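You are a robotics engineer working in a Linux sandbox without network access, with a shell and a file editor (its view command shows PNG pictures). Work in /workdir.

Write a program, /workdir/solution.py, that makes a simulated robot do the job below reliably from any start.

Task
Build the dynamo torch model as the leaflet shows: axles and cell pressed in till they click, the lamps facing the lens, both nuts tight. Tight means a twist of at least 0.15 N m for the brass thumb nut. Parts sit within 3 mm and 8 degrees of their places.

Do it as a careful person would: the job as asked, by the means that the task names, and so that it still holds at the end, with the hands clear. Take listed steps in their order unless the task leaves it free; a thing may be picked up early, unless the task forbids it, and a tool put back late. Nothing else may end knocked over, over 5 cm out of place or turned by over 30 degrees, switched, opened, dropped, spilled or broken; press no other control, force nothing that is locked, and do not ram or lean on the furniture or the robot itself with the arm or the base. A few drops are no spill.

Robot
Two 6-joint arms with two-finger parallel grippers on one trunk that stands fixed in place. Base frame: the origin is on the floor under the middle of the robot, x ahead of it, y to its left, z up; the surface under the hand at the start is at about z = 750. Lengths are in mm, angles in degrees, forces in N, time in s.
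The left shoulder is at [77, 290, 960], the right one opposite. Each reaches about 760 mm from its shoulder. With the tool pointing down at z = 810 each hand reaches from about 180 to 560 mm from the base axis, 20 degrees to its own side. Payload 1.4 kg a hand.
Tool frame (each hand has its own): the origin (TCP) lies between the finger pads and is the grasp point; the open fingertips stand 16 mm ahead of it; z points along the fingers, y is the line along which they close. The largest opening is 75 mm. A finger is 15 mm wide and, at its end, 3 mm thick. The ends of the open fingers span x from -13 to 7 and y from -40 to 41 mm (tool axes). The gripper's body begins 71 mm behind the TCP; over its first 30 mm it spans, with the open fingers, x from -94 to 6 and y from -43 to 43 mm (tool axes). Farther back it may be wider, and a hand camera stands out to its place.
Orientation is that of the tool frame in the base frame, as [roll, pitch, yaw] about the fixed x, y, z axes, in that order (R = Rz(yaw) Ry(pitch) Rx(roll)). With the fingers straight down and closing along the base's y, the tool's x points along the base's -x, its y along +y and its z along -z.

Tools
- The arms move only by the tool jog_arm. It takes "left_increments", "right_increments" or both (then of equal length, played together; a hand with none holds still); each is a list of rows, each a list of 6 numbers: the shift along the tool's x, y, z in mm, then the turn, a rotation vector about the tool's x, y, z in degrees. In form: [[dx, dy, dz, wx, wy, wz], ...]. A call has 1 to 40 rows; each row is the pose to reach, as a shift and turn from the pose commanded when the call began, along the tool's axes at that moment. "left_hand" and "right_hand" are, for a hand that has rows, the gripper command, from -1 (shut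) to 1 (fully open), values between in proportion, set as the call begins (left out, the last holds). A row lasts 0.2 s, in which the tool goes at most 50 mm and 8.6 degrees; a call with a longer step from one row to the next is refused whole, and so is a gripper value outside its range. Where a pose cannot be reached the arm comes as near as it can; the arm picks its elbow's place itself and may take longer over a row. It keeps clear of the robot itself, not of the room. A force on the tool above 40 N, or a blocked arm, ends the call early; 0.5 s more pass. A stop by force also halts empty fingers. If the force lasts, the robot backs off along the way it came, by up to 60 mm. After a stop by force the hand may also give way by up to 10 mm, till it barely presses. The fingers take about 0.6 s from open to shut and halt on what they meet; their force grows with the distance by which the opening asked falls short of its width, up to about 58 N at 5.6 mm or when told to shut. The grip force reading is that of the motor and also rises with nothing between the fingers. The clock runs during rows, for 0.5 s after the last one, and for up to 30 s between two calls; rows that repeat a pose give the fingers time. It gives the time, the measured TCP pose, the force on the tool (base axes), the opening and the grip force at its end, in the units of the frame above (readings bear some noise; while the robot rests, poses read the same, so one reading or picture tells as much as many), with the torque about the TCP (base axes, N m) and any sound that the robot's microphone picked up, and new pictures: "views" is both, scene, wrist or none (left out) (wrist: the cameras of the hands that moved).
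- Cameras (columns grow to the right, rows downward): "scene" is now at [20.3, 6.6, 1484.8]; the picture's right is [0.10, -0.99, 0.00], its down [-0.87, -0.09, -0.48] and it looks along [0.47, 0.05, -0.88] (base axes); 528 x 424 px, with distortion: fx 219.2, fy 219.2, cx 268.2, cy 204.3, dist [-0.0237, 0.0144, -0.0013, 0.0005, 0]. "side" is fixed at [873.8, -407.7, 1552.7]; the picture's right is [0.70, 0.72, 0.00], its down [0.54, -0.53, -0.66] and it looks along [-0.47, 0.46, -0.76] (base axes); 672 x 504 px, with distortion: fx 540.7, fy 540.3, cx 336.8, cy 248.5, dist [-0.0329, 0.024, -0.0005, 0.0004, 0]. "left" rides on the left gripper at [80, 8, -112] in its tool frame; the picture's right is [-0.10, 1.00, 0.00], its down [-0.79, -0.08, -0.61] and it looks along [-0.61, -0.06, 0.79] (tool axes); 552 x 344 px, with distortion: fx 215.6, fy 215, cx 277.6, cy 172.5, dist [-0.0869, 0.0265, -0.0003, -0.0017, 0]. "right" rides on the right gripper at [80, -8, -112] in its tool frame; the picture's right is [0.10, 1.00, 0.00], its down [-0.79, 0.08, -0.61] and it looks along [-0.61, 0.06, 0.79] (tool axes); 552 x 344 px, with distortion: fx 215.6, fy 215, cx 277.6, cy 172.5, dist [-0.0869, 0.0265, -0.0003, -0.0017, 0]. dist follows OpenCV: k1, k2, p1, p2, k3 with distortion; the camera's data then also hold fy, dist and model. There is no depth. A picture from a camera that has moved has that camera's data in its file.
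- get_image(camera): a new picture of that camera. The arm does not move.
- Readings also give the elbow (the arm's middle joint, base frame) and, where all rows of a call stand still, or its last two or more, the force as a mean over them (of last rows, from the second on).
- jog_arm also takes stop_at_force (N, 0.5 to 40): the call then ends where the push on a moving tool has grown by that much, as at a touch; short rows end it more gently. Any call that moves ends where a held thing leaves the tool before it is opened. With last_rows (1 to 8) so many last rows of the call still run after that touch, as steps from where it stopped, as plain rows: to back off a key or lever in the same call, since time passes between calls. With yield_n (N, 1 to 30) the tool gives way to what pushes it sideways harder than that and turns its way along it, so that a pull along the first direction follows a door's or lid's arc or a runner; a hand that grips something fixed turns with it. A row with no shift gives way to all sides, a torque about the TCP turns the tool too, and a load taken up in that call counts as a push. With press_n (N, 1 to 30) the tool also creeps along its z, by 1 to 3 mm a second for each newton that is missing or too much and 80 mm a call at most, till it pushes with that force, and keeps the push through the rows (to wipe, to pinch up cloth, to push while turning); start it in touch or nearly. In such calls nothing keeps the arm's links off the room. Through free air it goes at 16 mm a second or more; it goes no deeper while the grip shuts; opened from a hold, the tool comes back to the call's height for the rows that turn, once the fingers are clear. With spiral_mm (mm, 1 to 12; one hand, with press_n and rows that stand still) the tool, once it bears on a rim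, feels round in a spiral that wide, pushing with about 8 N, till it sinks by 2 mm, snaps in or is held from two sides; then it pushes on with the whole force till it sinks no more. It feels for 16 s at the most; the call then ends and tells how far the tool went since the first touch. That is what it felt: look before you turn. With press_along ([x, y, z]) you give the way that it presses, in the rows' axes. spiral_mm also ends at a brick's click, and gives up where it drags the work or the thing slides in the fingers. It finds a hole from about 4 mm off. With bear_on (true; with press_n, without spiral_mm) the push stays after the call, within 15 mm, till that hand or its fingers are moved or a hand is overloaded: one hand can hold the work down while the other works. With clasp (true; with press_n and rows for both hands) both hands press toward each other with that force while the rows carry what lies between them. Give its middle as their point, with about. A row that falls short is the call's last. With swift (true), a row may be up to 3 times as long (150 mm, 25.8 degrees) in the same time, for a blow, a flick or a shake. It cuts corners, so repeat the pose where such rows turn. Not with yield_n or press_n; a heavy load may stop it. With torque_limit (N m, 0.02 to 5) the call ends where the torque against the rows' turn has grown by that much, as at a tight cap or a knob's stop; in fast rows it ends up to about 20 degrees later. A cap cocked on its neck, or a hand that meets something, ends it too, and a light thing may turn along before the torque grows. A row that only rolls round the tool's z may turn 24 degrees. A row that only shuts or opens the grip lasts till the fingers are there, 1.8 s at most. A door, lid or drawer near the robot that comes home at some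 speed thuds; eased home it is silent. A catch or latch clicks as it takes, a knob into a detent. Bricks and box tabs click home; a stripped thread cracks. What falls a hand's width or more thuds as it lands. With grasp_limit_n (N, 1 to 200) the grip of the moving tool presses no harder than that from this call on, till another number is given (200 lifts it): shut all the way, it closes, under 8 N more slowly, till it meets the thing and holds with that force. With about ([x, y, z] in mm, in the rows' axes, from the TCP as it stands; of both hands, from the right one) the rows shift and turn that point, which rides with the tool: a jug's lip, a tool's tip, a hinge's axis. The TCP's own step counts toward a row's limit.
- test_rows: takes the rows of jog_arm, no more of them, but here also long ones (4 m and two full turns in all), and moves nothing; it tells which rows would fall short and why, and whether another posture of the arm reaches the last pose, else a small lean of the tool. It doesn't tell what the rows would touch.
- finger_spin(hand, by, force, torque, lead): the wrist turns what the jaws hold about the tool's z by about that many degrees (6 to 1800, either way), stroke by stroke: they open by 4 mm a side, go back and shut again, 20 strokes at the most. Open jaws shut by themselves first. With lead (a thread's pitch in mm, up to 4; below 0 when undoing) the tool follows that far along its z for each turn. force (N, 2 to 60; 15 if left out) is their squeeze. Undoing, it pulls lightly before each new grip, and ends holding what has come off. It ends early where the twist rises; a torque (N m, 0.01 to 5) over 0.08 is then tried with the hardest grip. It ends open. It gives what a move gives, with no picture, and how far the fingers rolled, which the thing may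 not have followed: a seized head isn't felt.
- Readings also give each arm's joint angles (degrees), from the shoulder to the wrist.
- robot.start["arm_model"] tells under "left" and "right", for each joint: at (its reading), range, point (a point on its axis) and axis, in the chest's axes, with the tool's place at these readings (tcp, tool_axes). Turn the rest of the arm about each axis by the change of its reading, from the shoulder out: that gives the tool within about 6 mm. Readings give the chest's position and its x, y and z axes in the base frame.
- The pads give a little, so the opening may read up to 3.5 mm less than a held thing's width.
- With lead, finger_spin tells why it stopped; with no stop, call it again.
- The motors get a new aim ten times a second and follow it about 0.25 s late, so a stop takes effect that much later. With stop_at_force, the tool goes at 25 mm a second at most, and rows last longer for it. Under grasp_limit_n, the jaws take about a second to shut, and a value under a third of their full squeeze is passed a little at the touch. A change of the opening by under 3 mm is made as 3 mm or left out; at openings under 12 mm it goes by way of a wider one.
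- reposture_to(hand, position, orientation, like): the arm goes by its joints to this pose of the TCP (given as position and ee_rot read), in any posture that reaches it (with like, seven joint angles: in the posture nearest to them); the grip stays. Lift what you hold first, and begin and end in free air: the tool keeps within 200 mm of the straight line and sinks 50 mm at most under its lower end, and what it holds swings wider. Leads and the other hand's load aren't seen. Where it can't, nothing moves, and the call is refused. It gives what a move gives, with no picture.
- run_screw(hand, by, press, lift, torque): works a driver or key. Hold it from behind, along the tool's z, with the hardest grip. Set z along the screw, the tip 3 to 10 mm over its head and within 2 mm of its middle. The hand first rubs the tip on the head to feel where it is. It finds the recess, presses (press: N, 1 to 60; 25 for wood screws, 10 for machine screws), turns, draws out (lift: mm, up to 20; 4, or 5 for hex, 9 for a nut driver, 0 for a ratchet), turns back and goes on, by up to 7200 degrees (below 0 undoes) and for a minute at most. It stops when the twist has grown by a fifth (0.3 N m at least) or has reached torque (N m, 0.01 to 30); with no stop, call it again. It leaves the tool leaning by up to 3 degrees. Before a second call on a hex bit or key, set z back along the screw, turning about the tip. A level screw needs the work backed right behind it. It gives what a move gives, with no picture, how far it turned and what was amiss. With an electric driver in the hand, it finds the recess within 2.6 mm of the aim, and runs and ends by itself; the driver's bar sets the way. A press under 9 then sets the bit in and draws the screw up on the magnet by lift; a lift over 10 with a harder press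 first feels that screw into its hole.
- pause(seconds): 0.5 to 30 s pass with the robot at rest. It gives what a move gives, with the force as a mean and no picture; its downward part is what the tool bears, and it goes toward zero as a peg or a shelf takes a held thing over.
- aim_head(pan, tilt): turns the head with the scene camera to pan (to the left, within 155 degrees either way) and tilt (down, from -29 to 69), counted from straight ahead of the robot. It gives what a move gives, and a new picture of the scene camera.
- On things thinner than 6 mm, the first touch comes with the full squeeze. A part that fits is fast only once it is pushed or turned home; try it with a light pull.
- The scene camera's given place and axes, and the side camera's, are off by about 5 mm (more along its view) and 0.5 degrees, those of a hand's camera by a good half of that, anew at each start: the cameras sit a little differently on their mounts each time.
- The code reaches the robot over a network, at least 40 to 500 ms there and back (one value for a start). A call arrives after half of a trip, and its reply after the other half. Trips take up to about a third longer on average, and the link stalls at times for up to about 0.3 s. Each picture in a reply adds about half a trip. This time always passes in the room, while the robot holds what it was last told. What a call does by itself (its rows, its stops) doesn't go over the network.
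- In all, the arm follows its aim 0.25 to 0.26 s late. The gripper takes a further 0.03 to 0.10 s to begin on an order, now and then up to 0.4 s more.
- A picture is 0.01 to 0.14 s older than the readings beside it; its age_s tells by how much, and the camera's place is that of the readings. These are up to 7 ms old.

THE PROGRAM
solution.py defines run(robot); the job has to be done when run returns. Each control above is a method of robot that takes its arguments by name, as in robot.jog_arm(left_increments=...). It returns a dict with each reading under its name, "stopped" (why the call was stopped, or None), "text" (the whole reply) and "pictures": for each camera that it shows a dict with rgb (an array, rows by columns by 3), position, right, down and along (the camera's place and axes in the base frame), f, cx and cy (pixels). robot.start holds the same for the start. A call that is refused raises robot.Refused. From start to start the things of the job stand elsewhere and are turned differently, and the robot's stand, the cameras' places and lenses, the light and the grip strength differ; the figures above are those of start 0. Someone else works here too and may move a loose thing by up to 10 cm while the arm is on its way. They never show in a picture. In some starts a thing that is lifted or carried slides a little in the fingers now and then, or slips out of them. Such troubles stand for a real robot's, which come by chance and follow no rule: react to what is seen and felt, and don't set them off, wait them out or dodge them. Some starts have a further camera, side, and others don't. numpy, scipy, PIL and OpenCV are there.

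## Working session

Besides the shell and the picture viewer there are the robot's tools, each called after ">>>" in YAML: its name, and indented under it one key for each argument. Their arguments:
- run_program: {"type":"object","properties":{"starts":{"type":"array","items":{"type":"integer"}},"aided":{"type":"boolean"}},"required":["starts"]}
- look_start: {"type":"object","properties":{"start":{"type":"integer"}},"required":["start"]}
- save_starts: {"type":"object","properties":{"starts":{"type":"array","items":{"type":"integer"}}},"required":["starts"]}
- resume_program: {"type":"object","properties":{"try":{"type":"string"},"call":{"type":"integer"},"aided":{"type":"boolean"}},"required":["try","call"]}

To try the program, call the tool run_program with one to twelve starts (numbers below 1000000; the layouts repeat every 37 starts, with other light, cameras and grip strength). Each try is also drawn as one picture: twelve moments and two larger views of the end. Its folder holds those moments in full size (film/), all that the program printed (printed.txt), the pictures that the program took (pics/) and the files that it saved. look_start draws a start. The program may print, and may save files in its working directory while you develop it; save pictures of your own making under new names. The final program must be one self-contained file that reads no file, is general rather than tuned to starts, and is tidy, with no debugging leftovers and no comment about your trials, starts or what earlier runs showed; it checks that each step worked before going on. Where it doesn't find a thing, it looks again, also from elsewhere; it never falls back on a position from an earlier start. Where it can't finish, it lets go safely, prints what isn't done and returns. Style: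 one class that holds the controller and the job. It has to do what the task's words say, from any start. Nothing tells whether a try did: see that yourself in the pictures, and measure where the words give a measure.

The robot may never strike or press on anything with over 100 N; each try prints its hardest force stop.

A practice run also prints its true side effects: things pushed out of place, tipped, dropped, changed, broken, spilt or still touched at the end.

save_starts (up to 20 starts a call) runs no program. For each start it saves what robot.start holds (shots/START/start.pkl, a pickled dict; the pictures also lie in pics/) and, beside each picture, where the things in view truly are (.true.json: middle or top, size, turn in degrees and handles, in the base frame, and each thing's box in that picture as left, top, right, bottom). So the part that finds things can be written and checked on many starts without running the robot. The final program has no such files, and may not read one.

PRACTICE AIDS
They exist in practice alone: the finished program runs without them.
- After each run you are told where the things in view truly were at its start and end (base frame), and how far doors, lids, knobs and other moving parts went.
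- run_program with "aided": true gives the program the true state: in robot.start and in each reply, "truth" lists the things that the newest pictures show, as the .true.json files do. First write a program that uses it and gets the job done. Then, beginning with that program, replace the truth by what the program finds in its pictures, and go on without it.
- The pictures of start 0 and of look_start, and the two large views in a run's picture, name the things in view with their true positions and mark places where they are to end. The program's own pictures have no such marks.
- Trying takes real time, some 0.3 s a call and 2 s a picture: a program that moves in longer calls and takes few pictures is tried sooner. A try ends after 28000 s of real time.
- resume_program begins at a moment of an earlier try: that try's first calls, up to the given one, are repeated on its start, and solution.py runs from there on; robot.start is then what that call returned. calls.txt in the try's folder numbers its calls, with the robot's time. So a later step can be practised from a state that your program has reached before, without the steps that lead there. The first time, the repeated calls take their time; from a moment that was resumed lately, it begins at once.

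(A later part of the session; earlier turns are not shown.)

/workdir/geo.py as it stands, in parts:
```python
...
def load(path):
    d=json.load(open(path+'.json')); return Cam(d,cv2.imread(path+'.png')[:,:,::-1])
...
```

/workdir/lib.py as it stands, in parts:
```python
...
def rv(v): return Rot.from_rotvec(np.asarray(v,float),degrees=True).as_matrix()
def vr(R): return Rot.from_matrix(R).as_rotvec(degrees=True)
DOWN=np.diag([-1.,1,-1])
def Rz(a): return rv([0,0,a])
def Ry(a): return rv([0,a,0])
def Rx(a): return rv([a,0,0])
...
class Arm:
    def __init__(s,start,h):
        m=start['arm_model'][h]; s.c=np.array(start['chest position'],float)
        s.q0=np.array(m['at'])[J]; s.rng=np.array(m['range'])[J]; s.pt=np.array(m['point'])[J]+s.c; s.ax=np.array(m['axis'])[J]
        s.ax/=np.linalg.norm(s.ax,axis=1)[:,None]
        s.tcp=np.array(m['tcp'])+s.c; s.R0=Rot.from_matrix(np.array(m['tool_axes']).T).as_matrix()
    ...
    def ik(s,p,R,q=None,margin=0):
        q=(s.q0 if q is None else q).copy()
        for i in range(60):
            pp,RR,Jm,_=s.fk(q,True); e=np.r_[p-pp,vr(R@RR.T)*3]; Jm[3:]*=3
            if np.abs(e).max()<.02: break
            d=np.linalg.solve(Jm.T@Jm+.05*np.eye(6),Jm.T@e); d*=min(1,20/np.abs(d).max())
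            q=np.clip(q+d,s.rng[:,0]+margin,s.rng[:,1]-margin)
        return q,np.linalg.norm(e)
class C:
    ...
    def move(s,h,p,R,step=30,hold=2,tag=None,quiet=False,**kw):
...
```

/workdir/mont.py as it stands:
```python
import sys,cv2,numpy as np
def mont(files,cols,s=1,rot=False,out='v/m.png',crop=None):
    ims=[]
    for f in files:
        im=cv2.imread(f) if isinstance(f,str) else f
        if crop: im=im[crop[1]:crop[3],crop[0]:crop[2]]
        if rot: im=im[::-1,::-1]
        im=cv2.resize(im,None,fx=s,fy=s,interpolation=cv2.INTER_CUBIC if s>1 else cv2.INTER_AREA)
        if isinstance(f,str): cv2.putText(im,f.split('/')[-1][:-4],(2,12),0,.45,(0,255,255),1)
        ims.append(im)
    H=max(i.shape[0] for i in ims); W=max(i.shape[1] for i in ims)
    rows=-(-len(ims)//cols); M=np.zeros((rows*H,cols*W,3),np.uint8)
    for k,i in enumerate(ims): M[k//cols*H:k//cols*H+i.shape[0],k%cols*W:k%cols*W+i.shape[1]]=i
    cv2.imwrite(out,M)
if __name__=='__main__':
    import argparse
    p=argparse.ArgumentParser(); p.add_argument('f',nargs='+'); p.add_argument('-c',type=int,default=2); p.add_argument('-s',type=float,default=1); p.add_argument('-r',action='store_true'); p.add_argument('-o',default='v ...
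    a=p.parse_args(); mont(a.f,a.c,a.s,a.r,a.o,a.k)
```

```bash
cd /workdir; mkdir -p src; cat > src/a_geometry.py <<'E'
"""Builds the dynamo torch model with two arms, guided by their wrist cameras."""
from types import SimpleNamespace as Record

import cv2
import numpy as np
from scipy.spatial.transform import Rotation

X, Y, Z = np.eye(3)


# ---------------------------------------------------------------- rigid frames (mm, degrees)

def turn(vector):
    """Rotation matrix of a rotation vector."""
    return cv2.Rodrigues(np.radians(np.asarray(vector, float)))[0]


def turn_of(matrix):
    """Rotation vector of a rotation matrix."""
    return Rotation.from_matrix(matrix[:3, :3]).as_rotvec(degrees=True)


def frame(place=(0, 0, 0), axes=None):
    pose = np.eye(4)
    pose[:3, 3] = place
    if axes is not None:
        pose[:3, :3] = axes
    return pose


def flat(x, y, z, yaw=0.0):
    """An upright frame, turned about the vertical."""
    return frame((x, y, z), turn(Z * yaw))


def inverse(pose):
    return frame(-pose[:3, 3] @ pose[:3, :3], pose[:3, :3].T)


def carry(pose, points):
    """Points of a frame in the frame's parent."""
    return np.asarray(points, float) @ pose[:3, :3].T + pose[:3, 3]


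def nudge(pose, step, pivot=None):
    """The pose shifted by step[:3] and turned by step[3:] about the pivot, in the parent's axes."""
    pivot = pose[:3, 3] if pivot is None else pivot
    axes = turn(step[3:])
    return frame(axes @ (pose[:3, 3] - pivot) + pivot + step[:3], axes @ pose[:3, :3])


def gap(goal, pose):
    """The step that nudges pose to goal."""
    return np.r_[goal[:3, 3] - pose[:3, 3], turn_of(goal[:3, :3] @ pose[:3, :3].T)]


def length(vector):
    return np.linalg.norm(vector, axis=-1)


def unit(vector):
    return vector / np.maximum(length(vector), 1e-9)[..., None]


def heading(vector):
    return np.degrees(np.arctan2(vector[1], vector[0]))


def wrap(angle, period=360.0):
    return (angle + period / 2) % period - period / 2


def angle_between(a, b):
    return np.degrees(np.arccos(np.clip(unit(a) @ unit(b), -1, 1)))


# ---------------------------------------------------------------- shapes: outlines raised to prisms

def circle(radius, x=0.0, y=0.0):
    angle = np.linspace(0, 2 * np.pi, 4 * int(3.5 + radius / 5), endpoint=False)
    radius *= 1 + (np.pi / len(angle)) ** 2 / 3
    return np.c_[x + radius * np.cos(angle), y + radius * np.sin(angle)]


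def oblong(x0, x1, y0, y1, corner=0.0):
    """A rectangle with rounded corners, counter-clockwise from the (x1, y0) corner."""
    points = []
    for k, (x, y) in enumerate(((x1 - corner, y0 + corner), (x1 - corner, y1 - corner),
                                (x0 + corner, y1 - corner), (x0 + corner, y0 + corner))):
        angle = np.radians(90 * k - 90 + np.linspace(0, 90, 6 if corner else 1))
        points += list(np.c_[x + corner * np.cos(angle), y + corner * np.sin(angle)])
    return np.array(points)


def prism(outline, z0, z1, colour, holes=(), pose=None, spacing=2.0):
    """A counter-clockwise outline with holes, raised from z0 to z1, and sample points along its rims."""
    loops = [np.asarray(outline, float)] + [np.asarray(hole, float)[::-1] for hole in holes]
    start = np.vstack(loops)
    side = np.vstack([np.roll(loop, -1, 0) - loop for loop in loops])
    before = np.vstack([loop - np.roll(loop, 1, 0) for loop in loops])
    counts = np.maximum(1, np.round(length(side) / spacing)).astype(int)
    index = np.repeat(np.arange(len(start)), counts)
    share = np.concatenate([(np.arange(n) + 0.5) / n for n in counts])
    rim = start[index] + side[index] * share[:, None]
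    return Record(pose=np.eye(4) if pose is None else pose, start=start, side=side, before=before,
                  low=np.r_[start.min(0), z0], high=np.r_[start.max(0), z1], colour=colour,
                  rim=rim, tangent=unit(side)[index], spacing=spacing)


def cross2(a, b):
    return a[..., 0] * b[..., 1] - a[..., 1] * b[..., 0]


def placed(shape, pose):
    """The prisms of a shape, each with its pose in the world."""
    return [(solid, pose @ solid.pose) for solid in shape]


def cast(solids, eye, rays):
    """For each ray: the distance to the first solid that it meets, that solid's index and the surface normal."""
    reach = np.full(len(rays), np.inf)
    which = np.full(len(rays), -1)
    normal = np.zeros((len(rays), 3))
    for number, (solid, pose) in enumerate(solids):
        axes = pose[:3, :3]
        origin = (eye - pose[:3, 3]) @ axes
        local = rays @ axes + 1e-9
        a, b = (solid.low - origin) / local, (solid.high - origin) / local
        enter, leave = np.minimum(a, b).max(1), np.maximum(a, b).min(1)
        index = np.flatnonzero((enter <= leave) & (leave > 0) & (enter < reach))
        if not len(index):
            continue
        local = local[index]
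        offset = solid.start - origin[:2]
        facing = cross2(offset, solid.side) < 0
        best, face = np.full(len(index), np.inf), np.zeros((len(index), 3))
        if facing.any():
            side, corner = solid.side[facing], offset[facing]
            slant = cross2(local[:, None], side)
            far = cross2(corner, side) / slant
            along = cross2(corner, local[:, None]) / slant
            height = origin[2] + far * local[:, 2:]
            far[(far < 0) | (along < 0) | (along > 1) | (height < solid.low[2]) | (height > solid.high[2])] = np.inf
            best = far.min(1)
            face[:, :2] = unit(side)[far.argmin(1)][:, ::-1] * (1, -1)
        if not solid.low[2] <= origin[2] <= solid.high[2]:
            above = origin[2] > solid.high[2]
            far = (b if above else a)[index, 2]
            spot = (local[:, :2] * far[:, None])[:, None] - offset
            straddle = (spot[..., 1] >= 0) != (spot[..., 1] >= solid.side[:, 1])
            left = (cross2(solid.side, spot) > 0) == (solid.side[:, 1] > 0)
            cap = ((straddle & left).sum(1) % 2 == 1) & (far > 0) & (far < best)
            best[cap], face[cap] = far[cap], Z if above else -Z
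        nearer = best < reach[index]
        index = index[nearer]
        reach[index], which[index], normal[index] = best[nearer], number, face[nearer] @ axes.T
    return reach, which, normal


def outline_points(solid, pose, eye):
    """Points and directions along the edges of a prism that can show from the eye."""
    origin = (eye - pose[:3, 3]) @ pose[:3, :3]
    facing = cross2(solid.tangent, solid.rim - origin[:2]) > 0
    points, tangents = [], []
    for z, cap in ((solid.low[2], origin[2] < solid.low[2]), (solid.high[2], origin[2] > solid.high[2])):
        shown = facing | cap
        points.append(np.c_[solid.rim[shown], np.full(shown.sum(), z)])
        tangents.append(np.c_[solid.tangent[shown], np.zeros(shown.sum())])
    offset = solid.start - origin[:2]
    corners = solid.start[(cross2(offset, solid.side) < 0) != (cross2(offset, solid.before) < 0)]
    count = max(1, round((solid.high[2] - solid.low[2]) / solid.spacing))
    for z in solid.low[2] + (np.arange(count) + 0.5) / count * (solid.high[2] - solid.low[2]):
        points.append(np.c_[corners, np.full(len(corners), z)])
        tangents.append(np.tile(Z, (len(corners), 1)))
    return carry(pose, np.vstack(points)), np.vstack(tangents) @ pose[:3, :3].T


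# ---------------------------------------------------------------- cameras

def make_view(picture):
    """A picture with its lens and the pose that the robot gives for it."""
    axes = Rotation.from_matrix(np.array([picture["right"], picture["down"], picture["along"]], float).T)
    return Record(rgb=picture["rgb"].astype(np.float32), pose=frame(picture["position"], axes.as_matrix()),
                  focal=np.array([picture["f"], picture.get("fy", picture["f"])], float),
                  centre=np.array([picture["cx"], picture["cy"]], float),
                  dist=np.array(picture.get("dist", np.zeros(5)), float), hidden=None, solids=[])


def distort(view, plain):
    k1, k2, p1, p2, k3 = view.dist
    x, y = plain[..., 0], plain[..., 1]
    r2 = x * x + y * y
    gain = 1 + r2 * (k1 + r2 * (k2 + r2 * k3))
    return np.stack([x * gain + 2 * p1 * x * y + p2 * (r2 + 2 * x * x),
                     y * gain + p1 * (r2 + 2 * y * y) + 2 * p2 * x * y], -1)


def project(view, points):
    local = (points - view.pose[:3, 3]) @ view.pose[:3, :3]
    plain = np.clip(local[..., :2] / np.maximum(local[..., 2:], 1.0), -3, 3)
    return distort(view, plain) * view.focal + view.centre


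def rays_of(view, pixels):
    seen = (np.asarray(pixels, float) - view.centre) / view.focal
    plain = seen.copy()
    for _ in range(6):
        plain += seen - distort(view, plain)
    return unit(np.concatenate([plain, np.ones_like(plain[..., :1])], -1)) @ view.pose[:3, :3].T


def on_level(view, pixels, z):
    """Where the rays through the pixels meet the height z."""
    rays, eye = rays_of(view, pixels), view.pose[:3, 3]
    return eye + rays * ((z - eye[2]) / np.minimum(rays[..., 2:], -1e-3))


def in_sight(view, pixels, border=2):
    """Which pixels lie in the picture and aren't covered by the hand."""
    rows, columns = view.rgb.shape[:2]
    u, v = np.round(pixels[..., 0]).astype(int), np.round(pixels[..., 1]).astype(int)
    inside = (u >= border) & (u < columns - border) & (v >= border) & (v < rows - border)
    if view.hidden is not None:
        inside &= ~view.hidden[np.clip(v, 0, rows - 1), np.clip(u, 0, columns - 1)]
    return inside


def sample(image, pixels):
    """Image values at a two-dimensional array of pixels."""
    return cv2.remap(image, pixels.astype(np.float32), None, cv2.INTER_LINEAR, borderMode=cv2.BORDER_REPLICATE)
E
cat > src/c_fit.py <<'E'


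# ---------------------------------------------------------------- fitting shapes to pictures

def shade(solids, which, normal):
    """The colours that hit surfaces should show; NaN where that can't be told, as on bright metal."""
    table = np.array([COLOURS[solid.colour] for solid, _ in solids] + [COLOURS["table"]], float)
    upward = np.where(which < 0, 1.0, np.clip(normal[:, 2], 0, 1))
    return table[which] * (0.5 + 0.5 * upward)[:, None]


def find_edges(view, shape, pose, around=(), most=500):
    """The edge points of a shape that should show in a view, with the colour step expected across each."""
    eye, own = view.pose[:3, 3], placed(shape, pose)
    found = [outline_points(solid, place, eye) for solid, place in own]
    points, tangents = np.vstack([f[0] for f in found]), np.vstack([f[1] for f in found])
    pixels = project(view, points)
    run = project(view, points + tangents) - pixels
    keep = np.flatnonzero(in_sight(view, pixels, 4) & (length(run) > 0.15))
    keep = keep[::max(1, len(keep) // (2 * most))]
    points, tangents, pixels, run = points[keep], tangents[keep], pixels[keep], run[keep]
    across = unit(run)[:, ::-1] * (1, -1)
    solids = own + list(around) + view.solids
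    rays = rays_of(view, np.vstack([pixels - 0.8 * across, pixels, pixels + 0.8 * across]))
    reach, which, normal = cast(solids, eye, rays)
    colours = shade(solids, which, normal).reshape(3, -1, 3)
    reach, which = reach.reshape(3, -1), which.reshape(3, -1)
    distance = length(points - eye)
    mine = (which >= 0) & (which < len(own))
    covered = (reach[1] < distance - 0.8) | (~mine & (reach < distance - 4)).any(0)
    step = colours[2] - colours[0]
    unknown = np.isnan(step).any(1)
    strength = np.where(unknown, 0.3, length(np.nan_to_num(step)) / (length(np.nan_to_num(colours).sum(0)) / 3 + 30))
    outer = mine[0] != mine[2]
    keep = ~covered & (strength > 0.12) & (mine[0] | mine[2]) & (outer | ~unknown)
    return Record(view=view, points=carry(inverse(pose), points[keep]), tangents=tangents[keep] @ pose[:3, :3],
                  step=unit(np.nan_to_num(step[keep])), unknown=unknown[keep], outer=outer[keep],
                  weight=np.minimum(length(run[keep]), 1.5))


def measure_edges(edges, pose, span):
    """For each edge point: its normal in the picture, and the contrast along it from -span to span pixels."""
    view, points = edges.view, carry(pose, edges.points)
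    pixels = project(view, points)
    along = unit(project(view, points + edges.tangents @ pose[:3, :3].T) - pixels)
    across = along[:, ::-1] * (1, -1)
    offsets = np.arange(-2 * span - 2, 2 * span + 3) / 2
    line = pixels[:, None] + across[:, None] * offsets[:, None]
    profile = sum(sample(view.rgb, line + k * along[:, None]) for k in (-1, 0, 1)) / 3
    step = profile[:, 4:] + profile[:, 3:-1] - profile[:, 1:-3] - profile[:, :-4]
    level = length(profile[:, 2:-2].mean(1))[:, None] + 60
    contrast = np.where(edges.unknown[:, None], length(step), (step * edges.step[:, None]).sum(2)) / (2 * level)
    return points, across, contrast * in_sight(view, line[:, 2:-2], 1)


def edge_offsets(contrast, span):
    """The likeliest edge in each contrast profile: its offset in pixels and how clear it is (0 to 1)."""
    offsets = np.arange(-2 * span + 1, 2 * span) / 2
    middle = contrast[:, 1:-1]
    peak = (middle >= contrast[:, :-2]) & (middle > contrast[:, 2:])
    merit = np.where(peak, np.minimum(middle, 0.1 + 0.4 * middle), 0) * np.exp(-(offsets / span) ** 2)
    best, rows = merit.argmax(1), np.arange(len(contrast))
    a, b, c = (contrast[rows, best + k] for k in range(3))
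    shift = np.clip(0.25 * (a - c) / np.minimum(a - 2 * b + c, -1e-6), -0.25, 0.25)
    return offsets[best] + shift, np.clip((b - 0.02) / 0.08, 0, 1) * (merit[rows, best] > 0)


def pixel_jacobian(view, points, across, pivot):
    """How far the points move along their normals in the picture for a nudge about the pivot."""
    pixels = project(view, points)
    shift = np.stack([((project(view, points + 0.1 * axis) - pixels) * across).sum(1) * 10 for axis in (X, Y, Z)], 1)
    return np.c_[shift, np.radians(np.cross(points - pivot, shift))]


def fit_shape(views, shape, pose, spread, around=(), spans=(6, 4, 3, 2, 2), home=None):
    """Moves a shape till its edges lie on those of the pictures.

    spread is how far it may be from home, as six standard deviations or as a covariance of the nudge.
    The result holds the pose, the share of edges that were found and the pose's information matrix.
    """
    home = pose if home is None else home
    spread = np.asarray(spread, float)
    prior = np.linalg.inv(spread) if spread.ndim == 2 else np.diag(spread ** -2.0)
    result = Record(pose=pose, share=0.0, count=0, information=np.zeros((6, 6)))
    edge_sets, drift = [], np.inf
    for span in spans:
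        if drift > 1.5:
            edge_sets, drift = [find_edges(view, shape, pose, around) for view in views], 0.0
            edge_sets = [edges for edges in edge_sets if len(edges.points) > 3]
            if not edge_sets:
                return result
        rows, misses, clear, weights = [], [], [], []
        for edges in edge_sets:
            points, across, contrast = measure_edges(edges, pose, span)
            miss, clarity = edge_offsets(contrast, span)
            rows.append(pixel_jacobian(edges.view, points, across, pose[:3, 3]))
            misses.append(miss)
            clear.append(clarity)
            weights.append(edges.weight)
        rows, misses, clear, weights = np.vstack(rows), *map(np.concatenate, (misses, clear, weights))
        step, pull = np.zeros(6), prior @ gap(home, pose)
        for scale in np.geomspace(span, max(0.6, span / 4), 6):
            weight = weights * clear / (1 + ((misses - rows @ step) / scale) ** 2) ** 2
            information = (rows * weight[:, None]).T @ rows
            step = np.linalg.solve(information + prior, rows.T @ (weight * misses) + pull)
        pose = nudge(pose, step)
        drift += np.abs(rows @ step).max()
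        found = weights * clear * np.exp(-((misses - rows @ step) / 1.2) ** 2)
        result = Record(pose=pose, share=found.sum() / weights.sum(), count=found.sum(), information=information)
    return result
E
cat > dev.py <<'E'
import glob,pickle,json,sys,time,copy
import numpy as np,cv2
np.set_printoptions(precision=2,suppress=True,linewidth=170)
for f in sorted(glob.glob('/workdir/src/*.py')): exec(compile(open(f).read(),f,'exec'))
from mont import mont
def draw(view,items,s=3,box=None,g=.8,dots=True):
    """items: list of (shape,pose[,around])"""
    H,W=view.rgb.shape[:2]; x0,y0,x1,y1=box or (0,0,W,H)
    M=np.array([[s,0,-x0*s],[0,s,-y0*s]],float)
    im=cv2.warpAffine(np.ascontiguousarray((255*(np.clip(view.rgb[:,:,::-1],0,255)/255)**g).astype(np.uint8)),M,(int((x1-x0)*s),int((y1-y0)*s)),flags=cv2.INTER_CUBIC)
    for k,it in enumerate(items):
        e=find_edges(view,*it,most=5000)
        for u in project(view,carry(it[1],e.points)):
            cv2.circle(im,(int((u[0]-x0)*s*16),int((u[1]-y0)*s*16)),12 if s>2 else 6,[(0,255,255),(255,0,255),(0,255,0),(0,0,255)][k%4],-1,cv2.LINE_AA,4)
    return im
def around_pt(view,p,r):
    u=project(view,np.array(p,float)); return (int(u[0]-r),int(u[1]-r),int(u[0]-r)+2*r,int(u[1]-r)+2*r)
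def save(ims,cols,out='v/m.png'): mont(ims,cols,out=out)
E
cat > casefit.py <<'E'
from dev import *
import dev
from scipy.optimize import least_squares
nan=np.nan
dev.COLOURS=dict(table=(200,200,200),board=(215,195,155),brown=(150,110,85),blue=(65,110,175),steel=(nan,nan,nan),hole=(40,40,45))
P=dict(hb=20,hf=27,hr=36,hp=36,hs=39.5,hring=35,hpin=37.5,Lx=16.8,Ly=-23.7,Bx=-16.8,By=32.2,Ax=-69.5,Ay=17,SRx=65,SRy=13.7,SLx=-130,SLy=13.7,Cx=31.8,Cy=40.7,Px=-85.5,Py=-47.9,Qx=-84,Qy=-70,
 sw0=44,sw1=75.4,sw2=-34.8,sw3=-13.7,l0=76.7,l1=94.3,l2=-16.7,l3=39.5,r0=98.2,r1=127.3,r2=-16.3,r3=39.5,e0=129.5,e1=140.9,e2=-16,e3=40,gR=5.5,gL=-74.6,yn=-42.5,yf=70,xl=-148,xr=148,cr=15,ci=11,rim=4,w=2.5,rh=4.6,ro=14,ri=11.5,rs=3,rp=3,bx=155,by=78,hst=91)
def case(p):
    g=Record(**p); S=3
    o=oblong(g.xl,g.xr,g.yn,g.yf,g.cr); i=oblong(g.xl+g.rim,g.xr-g.rim,g.yn+g.rim,g.yf-g.rim,g.ci)
    rim=np.vstack([[g.gR,g.yn],o,[g.gL,g.yn],[g.gL,g.yn+g.rim],i[::-1],[g.gR,g.yn+g.rim]])
    def pocket(a,b,c,d,h): return prism(oblong(a,b,c,d),g.hf,h,'blue',[oblong(a+g.w,b-g.w,c+g.w,d-g.w)],spacing=S)
    return [prism(oblong(-g.bx,g.bx,-g.by,g.by),0,g.hb,'brown',spacing=S),prism(o,g.hb,g.hf,'blue',[circle(g.rh,g.Lx,g.Ly),circle(g.rh,g.Bx,g.By),circle(g.rh,g.Ax,g.Ay)],spacing=S),prism(rim,g.hf,g.hr,'blue',spacing=S),
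      pocket(g.sw0,g.sw1,g.sw2,g.sw3,g.hp),pocket(g.l0,g.l1,g.l2,g.l3,g.hs),pocket(g.r0,g.r1,g.r2,g.r3,g.hs),pocket(g.e0,g.e1,g.e2,g.e3,g.hs),
      prism(circle(g.ro,g.Cx,g.Cy),g.hf,g.hring,'blue',[circle(g.ri,g.Cx,g.Cy)]),
      prism(circle(g.rs,g.SRx,g.SRy),g.hf,g.hst,'steel'),prism(circle(g.rs,g.SLx,g.SLy),g.hf,g.hst,'steel'),prism(circle(g.rp,g.Px,g.Py),g.hb,g.hpin,'steel'),prism(circle(g.rp,g.Qx,g.Qy),g.hb,g.hpin,'steel')]
if __name__=='__main__':
    log=pickle.load(open('runs/007_start1/log.pkl','rb'))
    L=[r for r in log if r.get('pictures') and 'left' in r['pictures']][:12]
    Tc=flat(355,145,760,-90); board=placed([prism(oblong(-375,375,-160,175),-10,0,'board',spacing=50)],Tc)
    V=[]
    for r in L:
        v=make_view(r['pictures']['left']); v.nom=v.pose.copy(); v.r=r
        d=v.rgb.max(2)<75; d[:130]=False; d=cv2.morphologyEx((d&(np.abs(v.rgb[...,2]-v.rgb[...,0])<14)).astype(np.uint8),cv2.MORPH_OPEN,np.ones((3,3))); d[250:]=1; v.hidden=cv2.dilate(d,np.ones((7,7)))>0
        v.pose=nudge(v.pose,np.array([4,-2,5,3,.8,-.4])); t=time.time()
        f=fit_shape([v],case(P),Tc,[10,10,10,3,3,3],board,spans=(14,10,8,6,4,3,2,2))
        v.pose=Tc@inverse(f.pose)@v.pose; print(gap(v.pose,v.nom),round(f.share,2),round(f.count),'%.2fs'%(time.time()-t)); V.append(v)
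    pickle.dump(V,open('V.pkl','wb'))
    save([draw(V[k],[(case(P),Tc,board)],3,(80,0,480,190)) for k in (3,1,8,10)],1)
E
python3 casefit.py
```

```text
[ 1.86 -1.67  7.43  2.41  0.71 -1.12] 0.74 485 0.08s
[11.81  2.43  9.89  2.09  2.3  -0.88] 0.76 581 0.07s
[ 8.82 -2.54  2.64  2.21  2.85 -0.99] 0.74 451 0.07s
[ 1.86 -2.58  4.09  2.9  -0.1  -0.88] 0.71 477 0.06s
[13.12 -0.82  9.1   2.53  1.99 -0.83] 0.73 606 0.10s
[ 9.7  -0.36  1.43  2.19  2.61 -1.31] 0.7 586 0.10s
[ 1.26 -3.89 -0.87  3.33 -0.98 -0.84] 0.69 470 0.07s
[12.41  2.25  6.82  1.89  1.32 -1.17] 0.69 617 0.09s
[ 7.04 -2.34 -1.03  2.49  1.43 -1.2 ] 0.62 360 0.07s
[ 0.61  0.37  4.53  2.46  1.17 -0.1 ] 0.73 448 0.05s
[2.   0.62 1.71 3.05 0.23 0.07] 0.73 484 0.06s
[ 3.81  1.43 -2.38  3.26 -0.8  -0.15] 0.71 804 0.10s
```

View /workdir/v/m.png

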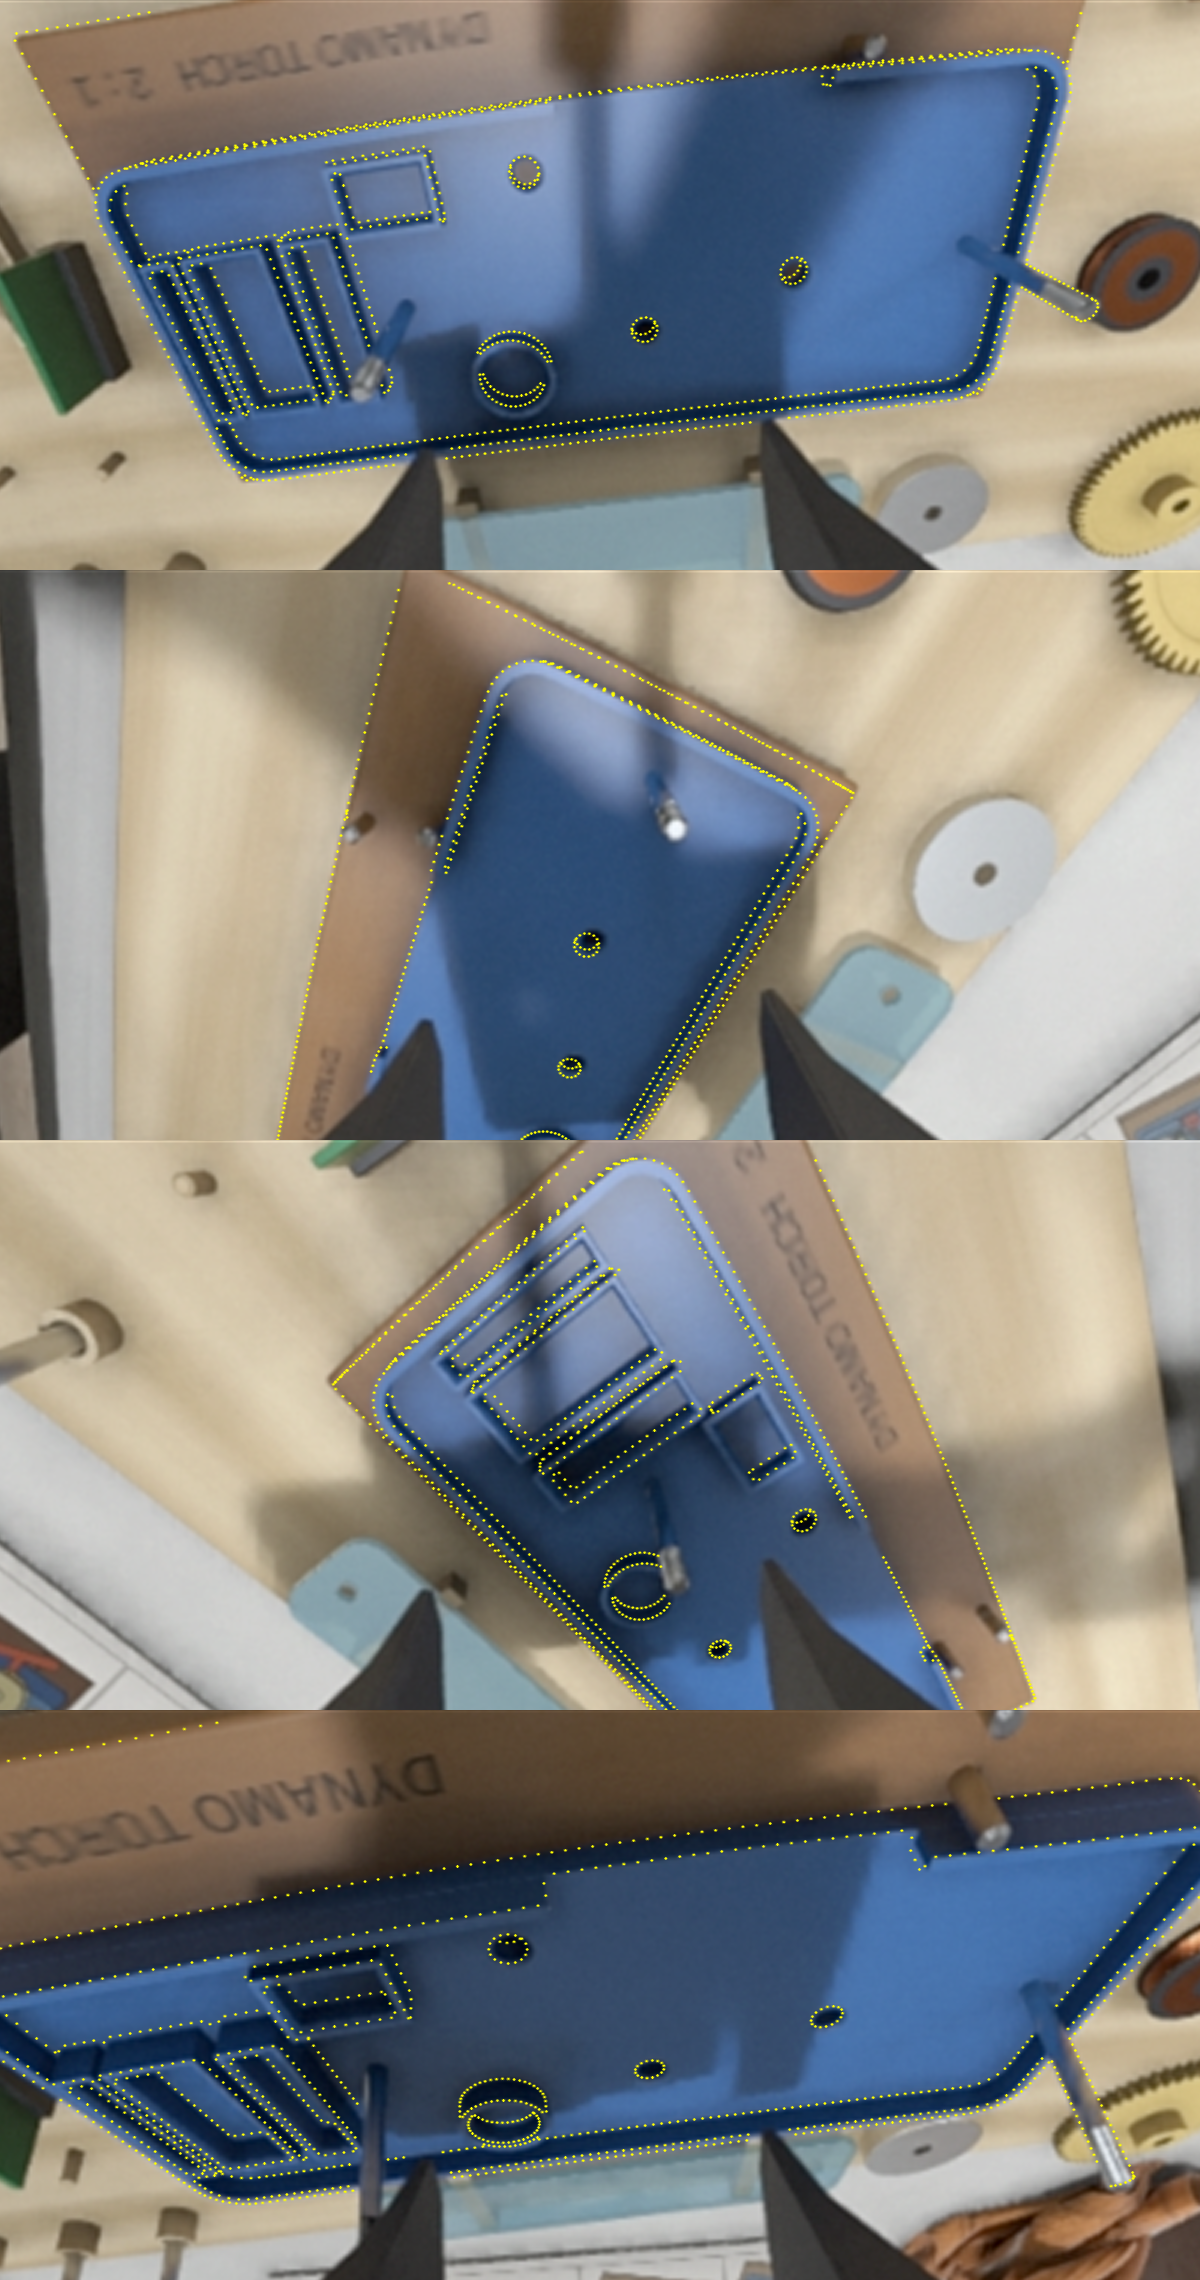

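```bash
cd /workdir; sed -i 's/    keep = ~covered & (strength > 0.12) & (mine\[0\] | mine\[2\]) & (outer | ~unknown)/    keep = ~covered \& (strength > 0.12) \& (mine[0] | mine[2]) \& ((which[0] != which[2]) | ~unknown)/' src/c_fit.py
cat > solution.py <<'E'
import sys; sys.path.insert(0,'/workdir')
from lib import *
def pose_for(h,t,yaw=0,tilt=0,dist=165,off=22,roll=0):
    R=Rz(yaw)@Ry(-tilt)@Rx(roll)@DOWN
    cam=np.array([80,8 if h=='left' else -8,-112.])
    d=np.array([-np.sin(np.radians(off)),0,np.cos(np.radians(off))])
    return np.array(t,float)-R@(cam+d*dist),R
def run(robot):
    c=C(robot); rng=np.random.default_rng(1)
    case=[t for t in robot.start['truth'] if t['name']=='torch model case'][0]['centre']
    park={'left':[280,380,985],'right':[280,-330,985]}
    for h,o in(('left','right'),('right','left')):
        c.move(o,park[o],DOWN); n=0
        while n<30:
            t=[case[0]+rng.uniform(-40,40),case[1]+rng.uniform(-130,130),790]
            p,R=pose_for(h,t,rng.uniform(-110,110),rng.uniform(-25,45),rng.uniform(200,300),rng.uniform(5,25),rng.uniform(-25,25))
            pts=np.array([[0,40,16],[0,-40,16],[100,0,-100],[-94,43,-71],[-94,-43,-71]])@R.T+p
            if pts[:,2].min()<875 or p[0]>case[0]+150 or pts[:,0].min()<170: continue
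            if np.linalg.norm(vr(R@c.cmd[h][1].T))>130: continue
            p0,R0=c.cmd[h]; ok=True; q=c.q(h)
            for s in np.linspace(.1,1,10):
                q,e=c.arm[h].ik(p0+(p-p0)*s,rv(vr(R@R0.T)*s)@R0,q,4); ok&=e<.5
                if not ok: break
            if not ok: continue
            c.move(h,p,R,views='wrist',tag='cal',quiet=True); n+=1
        c.move(h,[300,130 if h=='left' else -130,985],DOWN)
    c.move('right',park['right'],DOWN)
    c.move('left',[330,130,900],DOWN)
    for yaw,g in ((0,1),(90,1),(-90,1),(0,-1),(90,-1)):
        c.move('left',np.array([350,130,900])-Rz(yaw)@[40,0,0],Rz(yaw)@DOWN,left_hand=g,views='wrist',tag='own',hold=4)
        p,R=pose_for('right',[340,130,960],yaw=90,tilt=65,dist=330,off=18)
        c.move('right',p,R,views='both',tag='other')
    c.save()
E
```

```text
(no output)
```

>>> run_program:
  starts: [19,3]
  aided: true

```text
start 19: the program ran to its end; ended at 207 s after 74 calls; force stops 0; side effects: none; picture: runs/008_start19/film.png
truly, at the start (base frame, mm): torch model case middle [405.0, 45.0, 805.0], turned -90.0 degrees; toothed lever middle [295.0, 290.0, 765.0], turned 40.0 degrees; black pinion middle [413.0, 422.0, 772.0], turned 95.0 degrees; copper coil middle [450.0, 244.0, 766.0], turned -91.0 degrees; model flywheel middle [544.0, 212.0, 766.0], turned -59.0 degrees; short white pinion middle [417.0, 325.0, 767.0], turned -90.0 degrees; yellow gear middle [517.0, 365.0, 769.0], turned -90.0 degrees; red switch block middle [305.0, -139.0, 770.0], turned -113.0 degrees; lamp board middle [387.0, -169.0, 780.0], turned -90.0 degrees; model reflector middle [251.0, -367.0, 760.0], turned -109.0 degrees; model lens middle [387.0, -295.0, 780.0], turned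 -90.0 degrees; spacer sleeve middle [501.0, -165.0, 784.0], turned 109.0 degrees; spacer sleeve middle [456.0, -348.0, 774.0], turned 59.0 degrees; clear cover middle [542.0, 45.0, 776.0], turned -90.0 degrees; steel axle middle [537.0, -170.0, 787.0], turned -90.0 degrees; steel axle middle [537.0, -225.0, 787.0], turned -90.0 degrees
truly, at the end (base frame, mm): torch model case middle [405.0, 45.0, 805.0], turned -90.0 degrees; toothed lever middle [295.0, 290.0, 765.0], turned 40.0 degrees; black pinion middle [413.0, 422.0, 772.0], turned 95.0 degrees; copper coil middle [450.0, 244.0, 766.0], turned -91.0 degrees; model flywheel middle [544.0, 212.0, 766.0], turned -59.0 degrees; short white pinion middle [417.0, 325.0, 767.0], turned -90.0 degrees; yellow gear middle [517.0, 365.0, 769.0], turned -90.0 degrees; red switch block middle [305.0, -139.0, 770.0], turned -113.0 degrees; lamp board middle [387.0, -169.0, 780.0], turned -90.0 degrees; model reflector middle [251.0, -367.0, 760.0], turned -109.0 degrees; model lens middle [387.0, -295.0, 780.0], turned -90.0 degrees; spacer sleeve middle [501.0, -165.0, 784.0], turned 109.0 degrees; spacer sleeve middle [456.0, -348.0, 774.0], turned 59.0 degrees; clear cover middle [542.0, 45.0, 776.0], turned -90.0 degrees; steel axle middle [537.0, -170.0, 787.0], turned -90.0 degrees; steel axle middle [537.0, -225.0, 787.0], turned -90.0 degrees
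right [ 280. -330.  985.] err [ 0.7 -1.  -1.5] [ 0.   0.3 -0.1] F [-0.4, 0.6, 0.5] None t 1.8 wall 1.2
left [300. 130. 985.] err [-0.2 -0.2 -0.7] [-0.2  0.2  0.1] F [1.1, 0.4, -0.5] None t 87.5 wall 2.7
left [280. 380. 985.] err [ 2.6 -0.2  1. ] [0.5 0.  0.1] F [0.2, 0.5, -1.1] None t 90.4 wall 2.0
right [ 300. -130.  985.] err [-0.8  2.3 -0.2] [ 0.2 -0.1  0.2] F [0.8, 0.7, -0.2] None t 179.7 wall 2.5
right [ 280. -330.  985.] err [-0.7 -2.2 -0.1] [-0.5  0.1  0. ] F [0.4, 0.2, 0.8] None t 182.3 wall 1.5
left [330. 130. 900.] err [-1.9  2.9  0.5] [-0.3  0.3  0. ] F [-0.5, -0.2, 0.2] None t 185.2 wall 1.8
left [310. 130. 900.] err [-0.8  1.6 -1. ] [-0.1  0.6  0. ] F [0.4, 0.6, 0.0] None t 187.0 wall 1.7
right [ 332.  -62. 1025.] err [ 0.5 -1.1 -0.9] [ 0.   0.4 -0.3] F [-0.7, -0.1, -0.2] None t 191.4 wall 3.3
unreachable left [350.  90. 900.] [ 29.78  15.99 104.66  59.34  89.99 117.  ] 8.5828580206744
right [ 332.  -62. 1025.] err [ 0.5 -1.1 -0.9] [ 0.   0.4 -0.3] F [-0.5, -0.2, 0.5] None t 193.0 wall 1.6
left [350. 170. 900.] err [-1.  -0.3 -1.2] [0.1 0.1 0.2] F [1.2, -0.8, -0.3] None t 197.4 wall 3.4
right [ 332.  -62. 1025.] err [ 0.6 -1.  -0.8] [ 0.   0.4 -0.3] F [0.0, -0.3, -1.1] None t 198.8 wall 1.7
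left [310. 130. 900.] err [ 0.2 -0.8 -0.5] [ 0.1  0.1 -0.4] F [0.3, -0.2, 0.5] None t 203.2 wall 3.4
right [ 332.  -62. 1025.] err [ 0.6 -0.9 -0.7] [ 0.   0.4 -0.3] F [-1.1, -0.8, -1.0] None t 204.7 wall 1.8
unreachable left [350.  90. 900.] [ 29.78  15.99 104.66  59.34  89.99 117.  ] 8.582858020674418
right [ 332.  -62. 1025.] err [ 0.6 -0.9 -0.6] [ 0.   0.4 -0.3] F [0.7, -0.7, -1.5] None t 206.3 wall 1.7

start 3: the program ran to its end; ended at 224 s after 74 calls; force stops 0; side effects: none; picture: runs/008_start3/film.png
truly, at the start (base frame, mm): torch model case middle [355.0, 95.0, 805.0], turned -90.0 degrees; toothed lever middle [313.0, 398.0, 765.0], turned -16.0 degrees; black pinion middle [560.0, 482.0, 761.0], turned -80.0 degrees; copper coil middle [217.0, 70.0, 766.0], turned -143.0 degrees; model flywheel middle [493.0, 320.0, 766.0], turned -5.0 degrees; short white pinion middle [207.0, 235.0, 767.0], turned -113.0 degrees; yellow gear middle [467.0, 415.0, 769.0], turned -90.0 degrees; red switch block middle [236.0, -9.0, 770.0], turned -142.0 degrees; lamp board middle [273.0, -111.0, 780.0], turned 175.0 degrees; model reflector middle [386.0, -321.0, 760.0], turned -154.0 degrees; model lens middle [337.0, -245.0, 780.0], turned -90.0 degrees; spacer sleeve middle [375.0, -117.0, 784.0], turned -55.0 degrees; spacer sleeve middle [332.0, -217.0, 784.0], turned 142.0 degrees; clear cover middle [492.0, 95.0, 776.0], turned -90.0 degrees; steel axle middle [487.0, -120.0, 787.0], turned -90.0 degrees; steel axle middle [487.0, -175.0, 787.0], turned -90.0 degrees
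truly, at the end (base frame, mm): torch model case middle [355.0, 95.0, 805.0], turned -90.0 degrees; toothed lever middle [313.0, 398.0, 765.0], turned -16.0 degrees; black pinion middle [560.0, 482.0, 761.0], turned -80.0 degrees; copper coil middle [217.0, 70.0, 766.0], turned -143.0 degrees; model flywheel middle [493.0, 320.0, 766.0], turned -5.0 degrees; short white pinion middle [207.0, 235.0, 767.0], turned -113.0 degrees; yellow gear middle [467.0, 415.0, 769.0], turned -90.0 degrees; red switch block middle [236.0, -9.0, 770.0], turned -142.0 degrees; lamp board middle [273.0, -111.0, 780.0], turned 175.0 degrees; model reflector middle [386.0, -321.0, 760.0], turned -154.0 degrees; model lens middle [337.0, -245.0, 780.0], turned -90.0 degrees; spacer sleeve middle [375.0, -117.0, 784.0], turned -55.0 degrees; spacer sleeve middle [332.0, -217.0, 784.0], turned 142.0 degrees; clear cover middle [492.0, 95.0, 776.0], turned -90.0 degrees; steel axle middle [487.0, -120.0, 787.0], turned -90.0 degrees; steel axle middle [487.0, -175.0, 787.0], turned -90.0 degrees
right [ 280. -330.  985.] err [-1.4  1.3  1.8] [-0.3  0.3 -0.2] F [-0.7, 0.4, -0.4] None t 2.5 wall 1.4
left [300. 130. 985.] err [-0.3 -0.1 -0.5] [-0.1  0.  -0.3] F [-0.2, 0.7, -1.0] None t 99.0 wall 1.6
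left [280. 380. 985.] err [-1.6  1.   0.1] [ 0.5  0.3 -0. ] F [-1.0, 0.3, 0.3] None t 102.0 wall 1.7
right [ 300. -130.  985.] err [-1.6  2.5  0.4] [ 0.   0.1 -0.3] F [-0.3, 0.5, 0.7] None t 196.2 wall 2.0
right [ 280. -330.  985.] err [-2.  -4.1 -0.9] [-0.4  0.4  0. ] F [0.6, 0.8, -0.3] None t 198.8 wall 1.7
left [330. 130. 900.] err [-2.4  1.8  0.3] [-0.5  0.1 -0.2] F [-0.7, 0.5, -0.5] None t 201.8 wall 1.9
left [310. 130. 900.] err [-0.4  0.7 -0.7] [-0.3  0.6 -0.2] F [0.5, 0.6, 0.5] None t 203.7 wall 2.0
right [ 332.  -62. 1025.] err [-0.4 -0.9  0.3] [-0.3  0.3 -0.4] F [-0.8, 0.7, -0.5] None t 208.2 wall 3.5
unreachable left [350.  90. 900.] [ 29.76  16.04 104.62  59.34  89.99 117.  ] 8.539065422177053
right [ 332.  -62. 1025.] err [-0.4 -0.8  0.3] [-0.3  0.3 -0.4] F [-1.0, 0.4, -0.8] None t 209.8 wall 1.9
left [350. 170. 900.] err [-0.4  0.4 -1.1] [0.3 0.2 0. ] F [0.0, 1.4, 0.5] None t 214.2 wall 3.3
right [ 332.  -62. 1025.] err [-0.4 -0.7  0.5] [-0.3  0.2 -0.3] F [0.4, -0.1, 0.4] None t 215.8 wall 1.7
left [310. 130. 900.] err [-0.7 -0.1 -1. ] [ 0.  -0.  -0.1] F [0.3, -0.3, -0.6] None t 220.2 wall 3.4
right [ 332.  -62. 1025.] err [-0.3 -0.6  0.6] [-0.3  0.2 -0.3] F [-0.1, -0.4, 0.4] None t 221.7 wall 1.6
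unreachable left [350.  90. 900.] [ 29.76  16.04 104.62  59.34  89.99 117.  ] 8.539065422177002
right [ 332.  -62. 1025.] err [-0.3 -0.6  0.7] [-0.3  0.2 -0.3] F [-0.7, -0.8, -0.4] None t 223.3 wall 1.9
```

```bash
cd /workdir; ls -l --time-style=full-iso runs/008_start19/ runs/008_start3 | grep -E "solution|log.pkl|film.png"; cat > ba1.py <<'E'
from casefit import *
def hide(v):
    d=v.rgb.max(2)<75; d[:130]=False; d=cv2.morphologyEx((d&(np.abs(v.rgb[...,2]-v.rgb[...,0])<14)).astype(np.uint8),cv2.MORPH_OPEN,np.ones((3,3))); d[235:,110:480]=1; v.hidden=cv2.dilate(d,np.ones((7,7)))>0
V=[]
for run,c in(('007_start1',(355,145)),('008_start19',(405,45)),('008_start3',(355,95))):
    log=pickle.load(open(f'runs/{run}/log.pkl','rb')); Tc=flat(*c,760,-90); board=placed([prism(oblong(-375,375,-160,175),-10,0,'board',spacing=50)],Tc)
    for h in('left','right'):
        L=[r for r in log if r.get('pictures') and h in r['pictures'] and (r['tag']=='cal' or run[:3]=='007')]
        if run[:3]=='007': L=L[:12] if h=='left' else []
        prev=[np.zeros(6)]
        for r in L:
            v=make_view(r['pictures'][h]); v.nom=v.pose.copy(); v.r={k:x for k,x in r.items() if k!='pictures'}; v.h=h; v.run=run; v.Tc=Tc; v.board=board; hide(v)
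            best=None
            for g in [np.median(prev,0)]+[np.median(prev,0)+np.r_[0,0,0,np.random.randn(3)*2.5] for _ in range(12)]:
                v.pose=nudge(v.nom,g)
                f=fit_shape([v],case(P),Tc,[10,10,10,3,3,3],board,spans=(14,10,8,6,4,3,2,2))
                if best is None or f.share>best[0].share: best=f,Tc@inverse(f.pose)@v.pose
                if f.share>.62: break
            f,v.pose=best; v.share=f.share
            if f.share>.55: prev.append(gap(v.pose,v.nom)); V.append(v)
        if L: print(run,h,len(prev)-1,len(L),np.mean(prev[1:],0),np.std(prev[1:],0))
pickle.dump(V,open('V.pkl','wb'))
E
time python3 ba1.py
cat > ba2.py <<'E'
from casefit import *
V=pickle.load(open('V.pkl','rb'))
def anchor(shape,pts):
    out=np.zeros((len(pts),4)); best=np.full(len(pts),1e9)
    for k,s in enumerate(shape):
        q=carry(inverse(s.pose),pts); d=q[:,None,:2]-s.start; sh=np.clip((d*s.side).sum(2)/(s.side**2).sum(1),0,1); e=length(d-sh[...,None]*s.side); j=e.argmin(1); n=np.arange(len(pts))
        zf=(q[:,2]-s.low[2])/(s.high[2]-s.low[2]); e=e[n,j]+np.abs(zf-np.clip(zf,0,1))*10
        m=e<best; best[m]=e[m]; out[m]=np.c_[np.full(len(pts),k),j,sh[n,j],zf][m]
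    return out
def points(shape,A):
    out=np.zeros((len(A),3))
    for k,s in enumerate(shape):
        m=A[:,0]==k; j=np.minimum(A[m,1].astype(int),len(s.start)-1); out[m]=carry(s.pose,np.c_[s.start[j]+s.side[j]*A[m,2:3],s.low[2]+A[m,3]*(s.high[2]-s.low[2])])
    return out
if __name__=='__main__':
  K=[k for k in P if k not in('bx','by')]
  for it,span in enumerate((4,3,3,2,2,2,2,2)):
    sh=case(P); pert=[case({**P,k:P[k]+.02}) for k in K]; H=np.eye(len(K))*.3; b=np.zeros(len(K)); keep=[]; tot=[]
    for v in V:
        e=find_edges(v,sh,v.Tc,v.board,most=3000); pts,ac,con=measure_edges(e,v.Tc,span); miss,cl=edge_offsets(con,span)
        A=anchor(sh,e.points); Jp=pixel_jacobian(v,pts,ac,v.Tc[:3,3]); p0=points(sh,A)
        Jk=np.stack([(((points(s,A)-p0)/.02)@v.Tc[:3,:3].T*Jp[:,:3]).sum(1) for s in pert],1)
        w=e.weight*cl/(1+(miss/(span/2.5))**2)**2; tot.append(((w*miss**2).sum()/w.sum())**.5)
        Hpp=(Jp.T*w)@Jp+np.eye(6)*1e-3; Hpk=(Jp.T*w)@Jk; bp=Jp.T@(w*miss); Hi=np.linalg.inv(Hpp)
        H+=(Jk.T*w)@Jk-Hpk.T@Hi@Hpk; b+=Jk.T@(w*miss)-Hpk.T@Hi@bp; keep.append((Hi,bp,Hpk))
    d=np.linalg.solve(H,b)
    for v,(Hi,bp,Hpk) in zip(V,keep): v.pose=v.Tc@inverse(nudge(v.Tc,Hi@(bp-Hpk@d)))@v.pose
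    for k,x in zip(K,d): P[k]+=x
    print(it,np.mean(tot),np.abs(d).max())
  print({k:round(float(v),2) for k,v in P.items()}); pickle.dump((P,V),open('V2.pkl','wb'))
E
time python3 ba2.py
```

```text
-rw-r--r-- 1 agent agent  1310398 1970-01-01 00:00:00.000000000 +0000 film.png
-rw-r--r-- 1 agent agent 42467938 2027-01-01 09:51:52.240299067 +0000 log.pkl
-rw-r--r-- 1 agent agent     1841 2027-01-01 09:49:08.159897928 +0000 solution.py
-rw-r--r-- 1 agent agent  1303767 1970-01-01 00:00:00.000000000 +0000 film.png
-rw-r--r-- 1 agent agent 42468075 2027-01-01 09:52:04.456299582 +0000 log.pkl
-rw-r--r-- 1 agent agent     1841 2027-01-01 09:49:08.642263503 +0000 solution.py
007_start1 left 12 12 [ 5.24 -1.05  3.52  2.62  0.84 -0.75] [4.01 2.28 3.83 0.43 1.08 0.44]
008_start19 left 30 30 [ 1.76  5.26 -0.37 -0.66  3.49  1.77] [5.72 3.29 4.14 1.09 0.81 0.87]
008_start19 right 30 30 [-1.99 -2.92  2.8  -0.66  0.71 -1.95] [2.76 3.17 2.17 0.56 1.22 0.29]
008_start3 left 30 30 [6.07 4.4  1.91 1.84 1.52 1.1 ] [4.28 3.09 2.35 0.84 1.33 0.27]
008_start3 right 30 30 [ 1.01 -2.55  4.54 -0.89  0.87 -0.91] [5.1  4.08 1.66 0.3  0.96 0.2 ]
0 0.566359212520278 2.385561860474888
1 0.3847023936989895 0.7975647930357108
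2 0.35462031023120155 0.5566376646416087
3 0.2848408900985301 0.3548637086287011
4 0.28034393218668313 0.30663160217188734
5 0.2783520073084513 0.2650569249979999
6 0.277400588804991 0.20289055830543876
7 0.2768363402168559 0.1483896505931409
{'hb': 15.52, 'hf': 23.6, 'hr': 32.27, 'hp': 31.68, 'hs': 34.51, 'hring': 31.25, 'hpin': 34.43, 'Lx': 15.19, 'Ly': -23.97, 'Bx': -17.99, 'By': 31.73, 'Ax': -70.26, 'Ay': 17.1, 'SRx': 62.35, 'SRy': 12.42, 'SLx': -128.81, 'SLy': 12.38, 'Cx': 30.19, 'Cy': 40.41, 'Px': -85.39, 'Py': -47.66, 'Qx': -82.82, 'Qy': -70.68, 'sw0': 42.48, 'sw1': 74.22, 'sw2': -34.8, 'sw3': -13.39, 'l0': 77.04, 'l1': 94.01, 'l2': -16.09, 'l3': 40.66, 'r0': 99.08, 'r1': 126.0, 'r2': -16.08, 'r3': 40.73, 'e0': 128.32, 'e1': 139.99, 'e2': -16.12, 'e3': 40.94, 'gR': 4.2, 'gL': -75.57, 'yn': -42.91, 'yf': 67.73, 'xl': -145.9, 'xr': 145.72, 'cr': 14.13, 'ci': 10.9, 'rim': 3.08, 'w': 2.62, 'rh': 4.3, 'ro': 14.67, 'ri': 11.84, 'rs': 2.86, 'rp': 2.68, 'bx': 155.0, 'by': 78.0, 'hst': 87.63}
real	0m32.987s
user	0m30.883s
sys	0m2.176s

real	1m4.079s
user	2m3.425s
sys	0m2.798s
```

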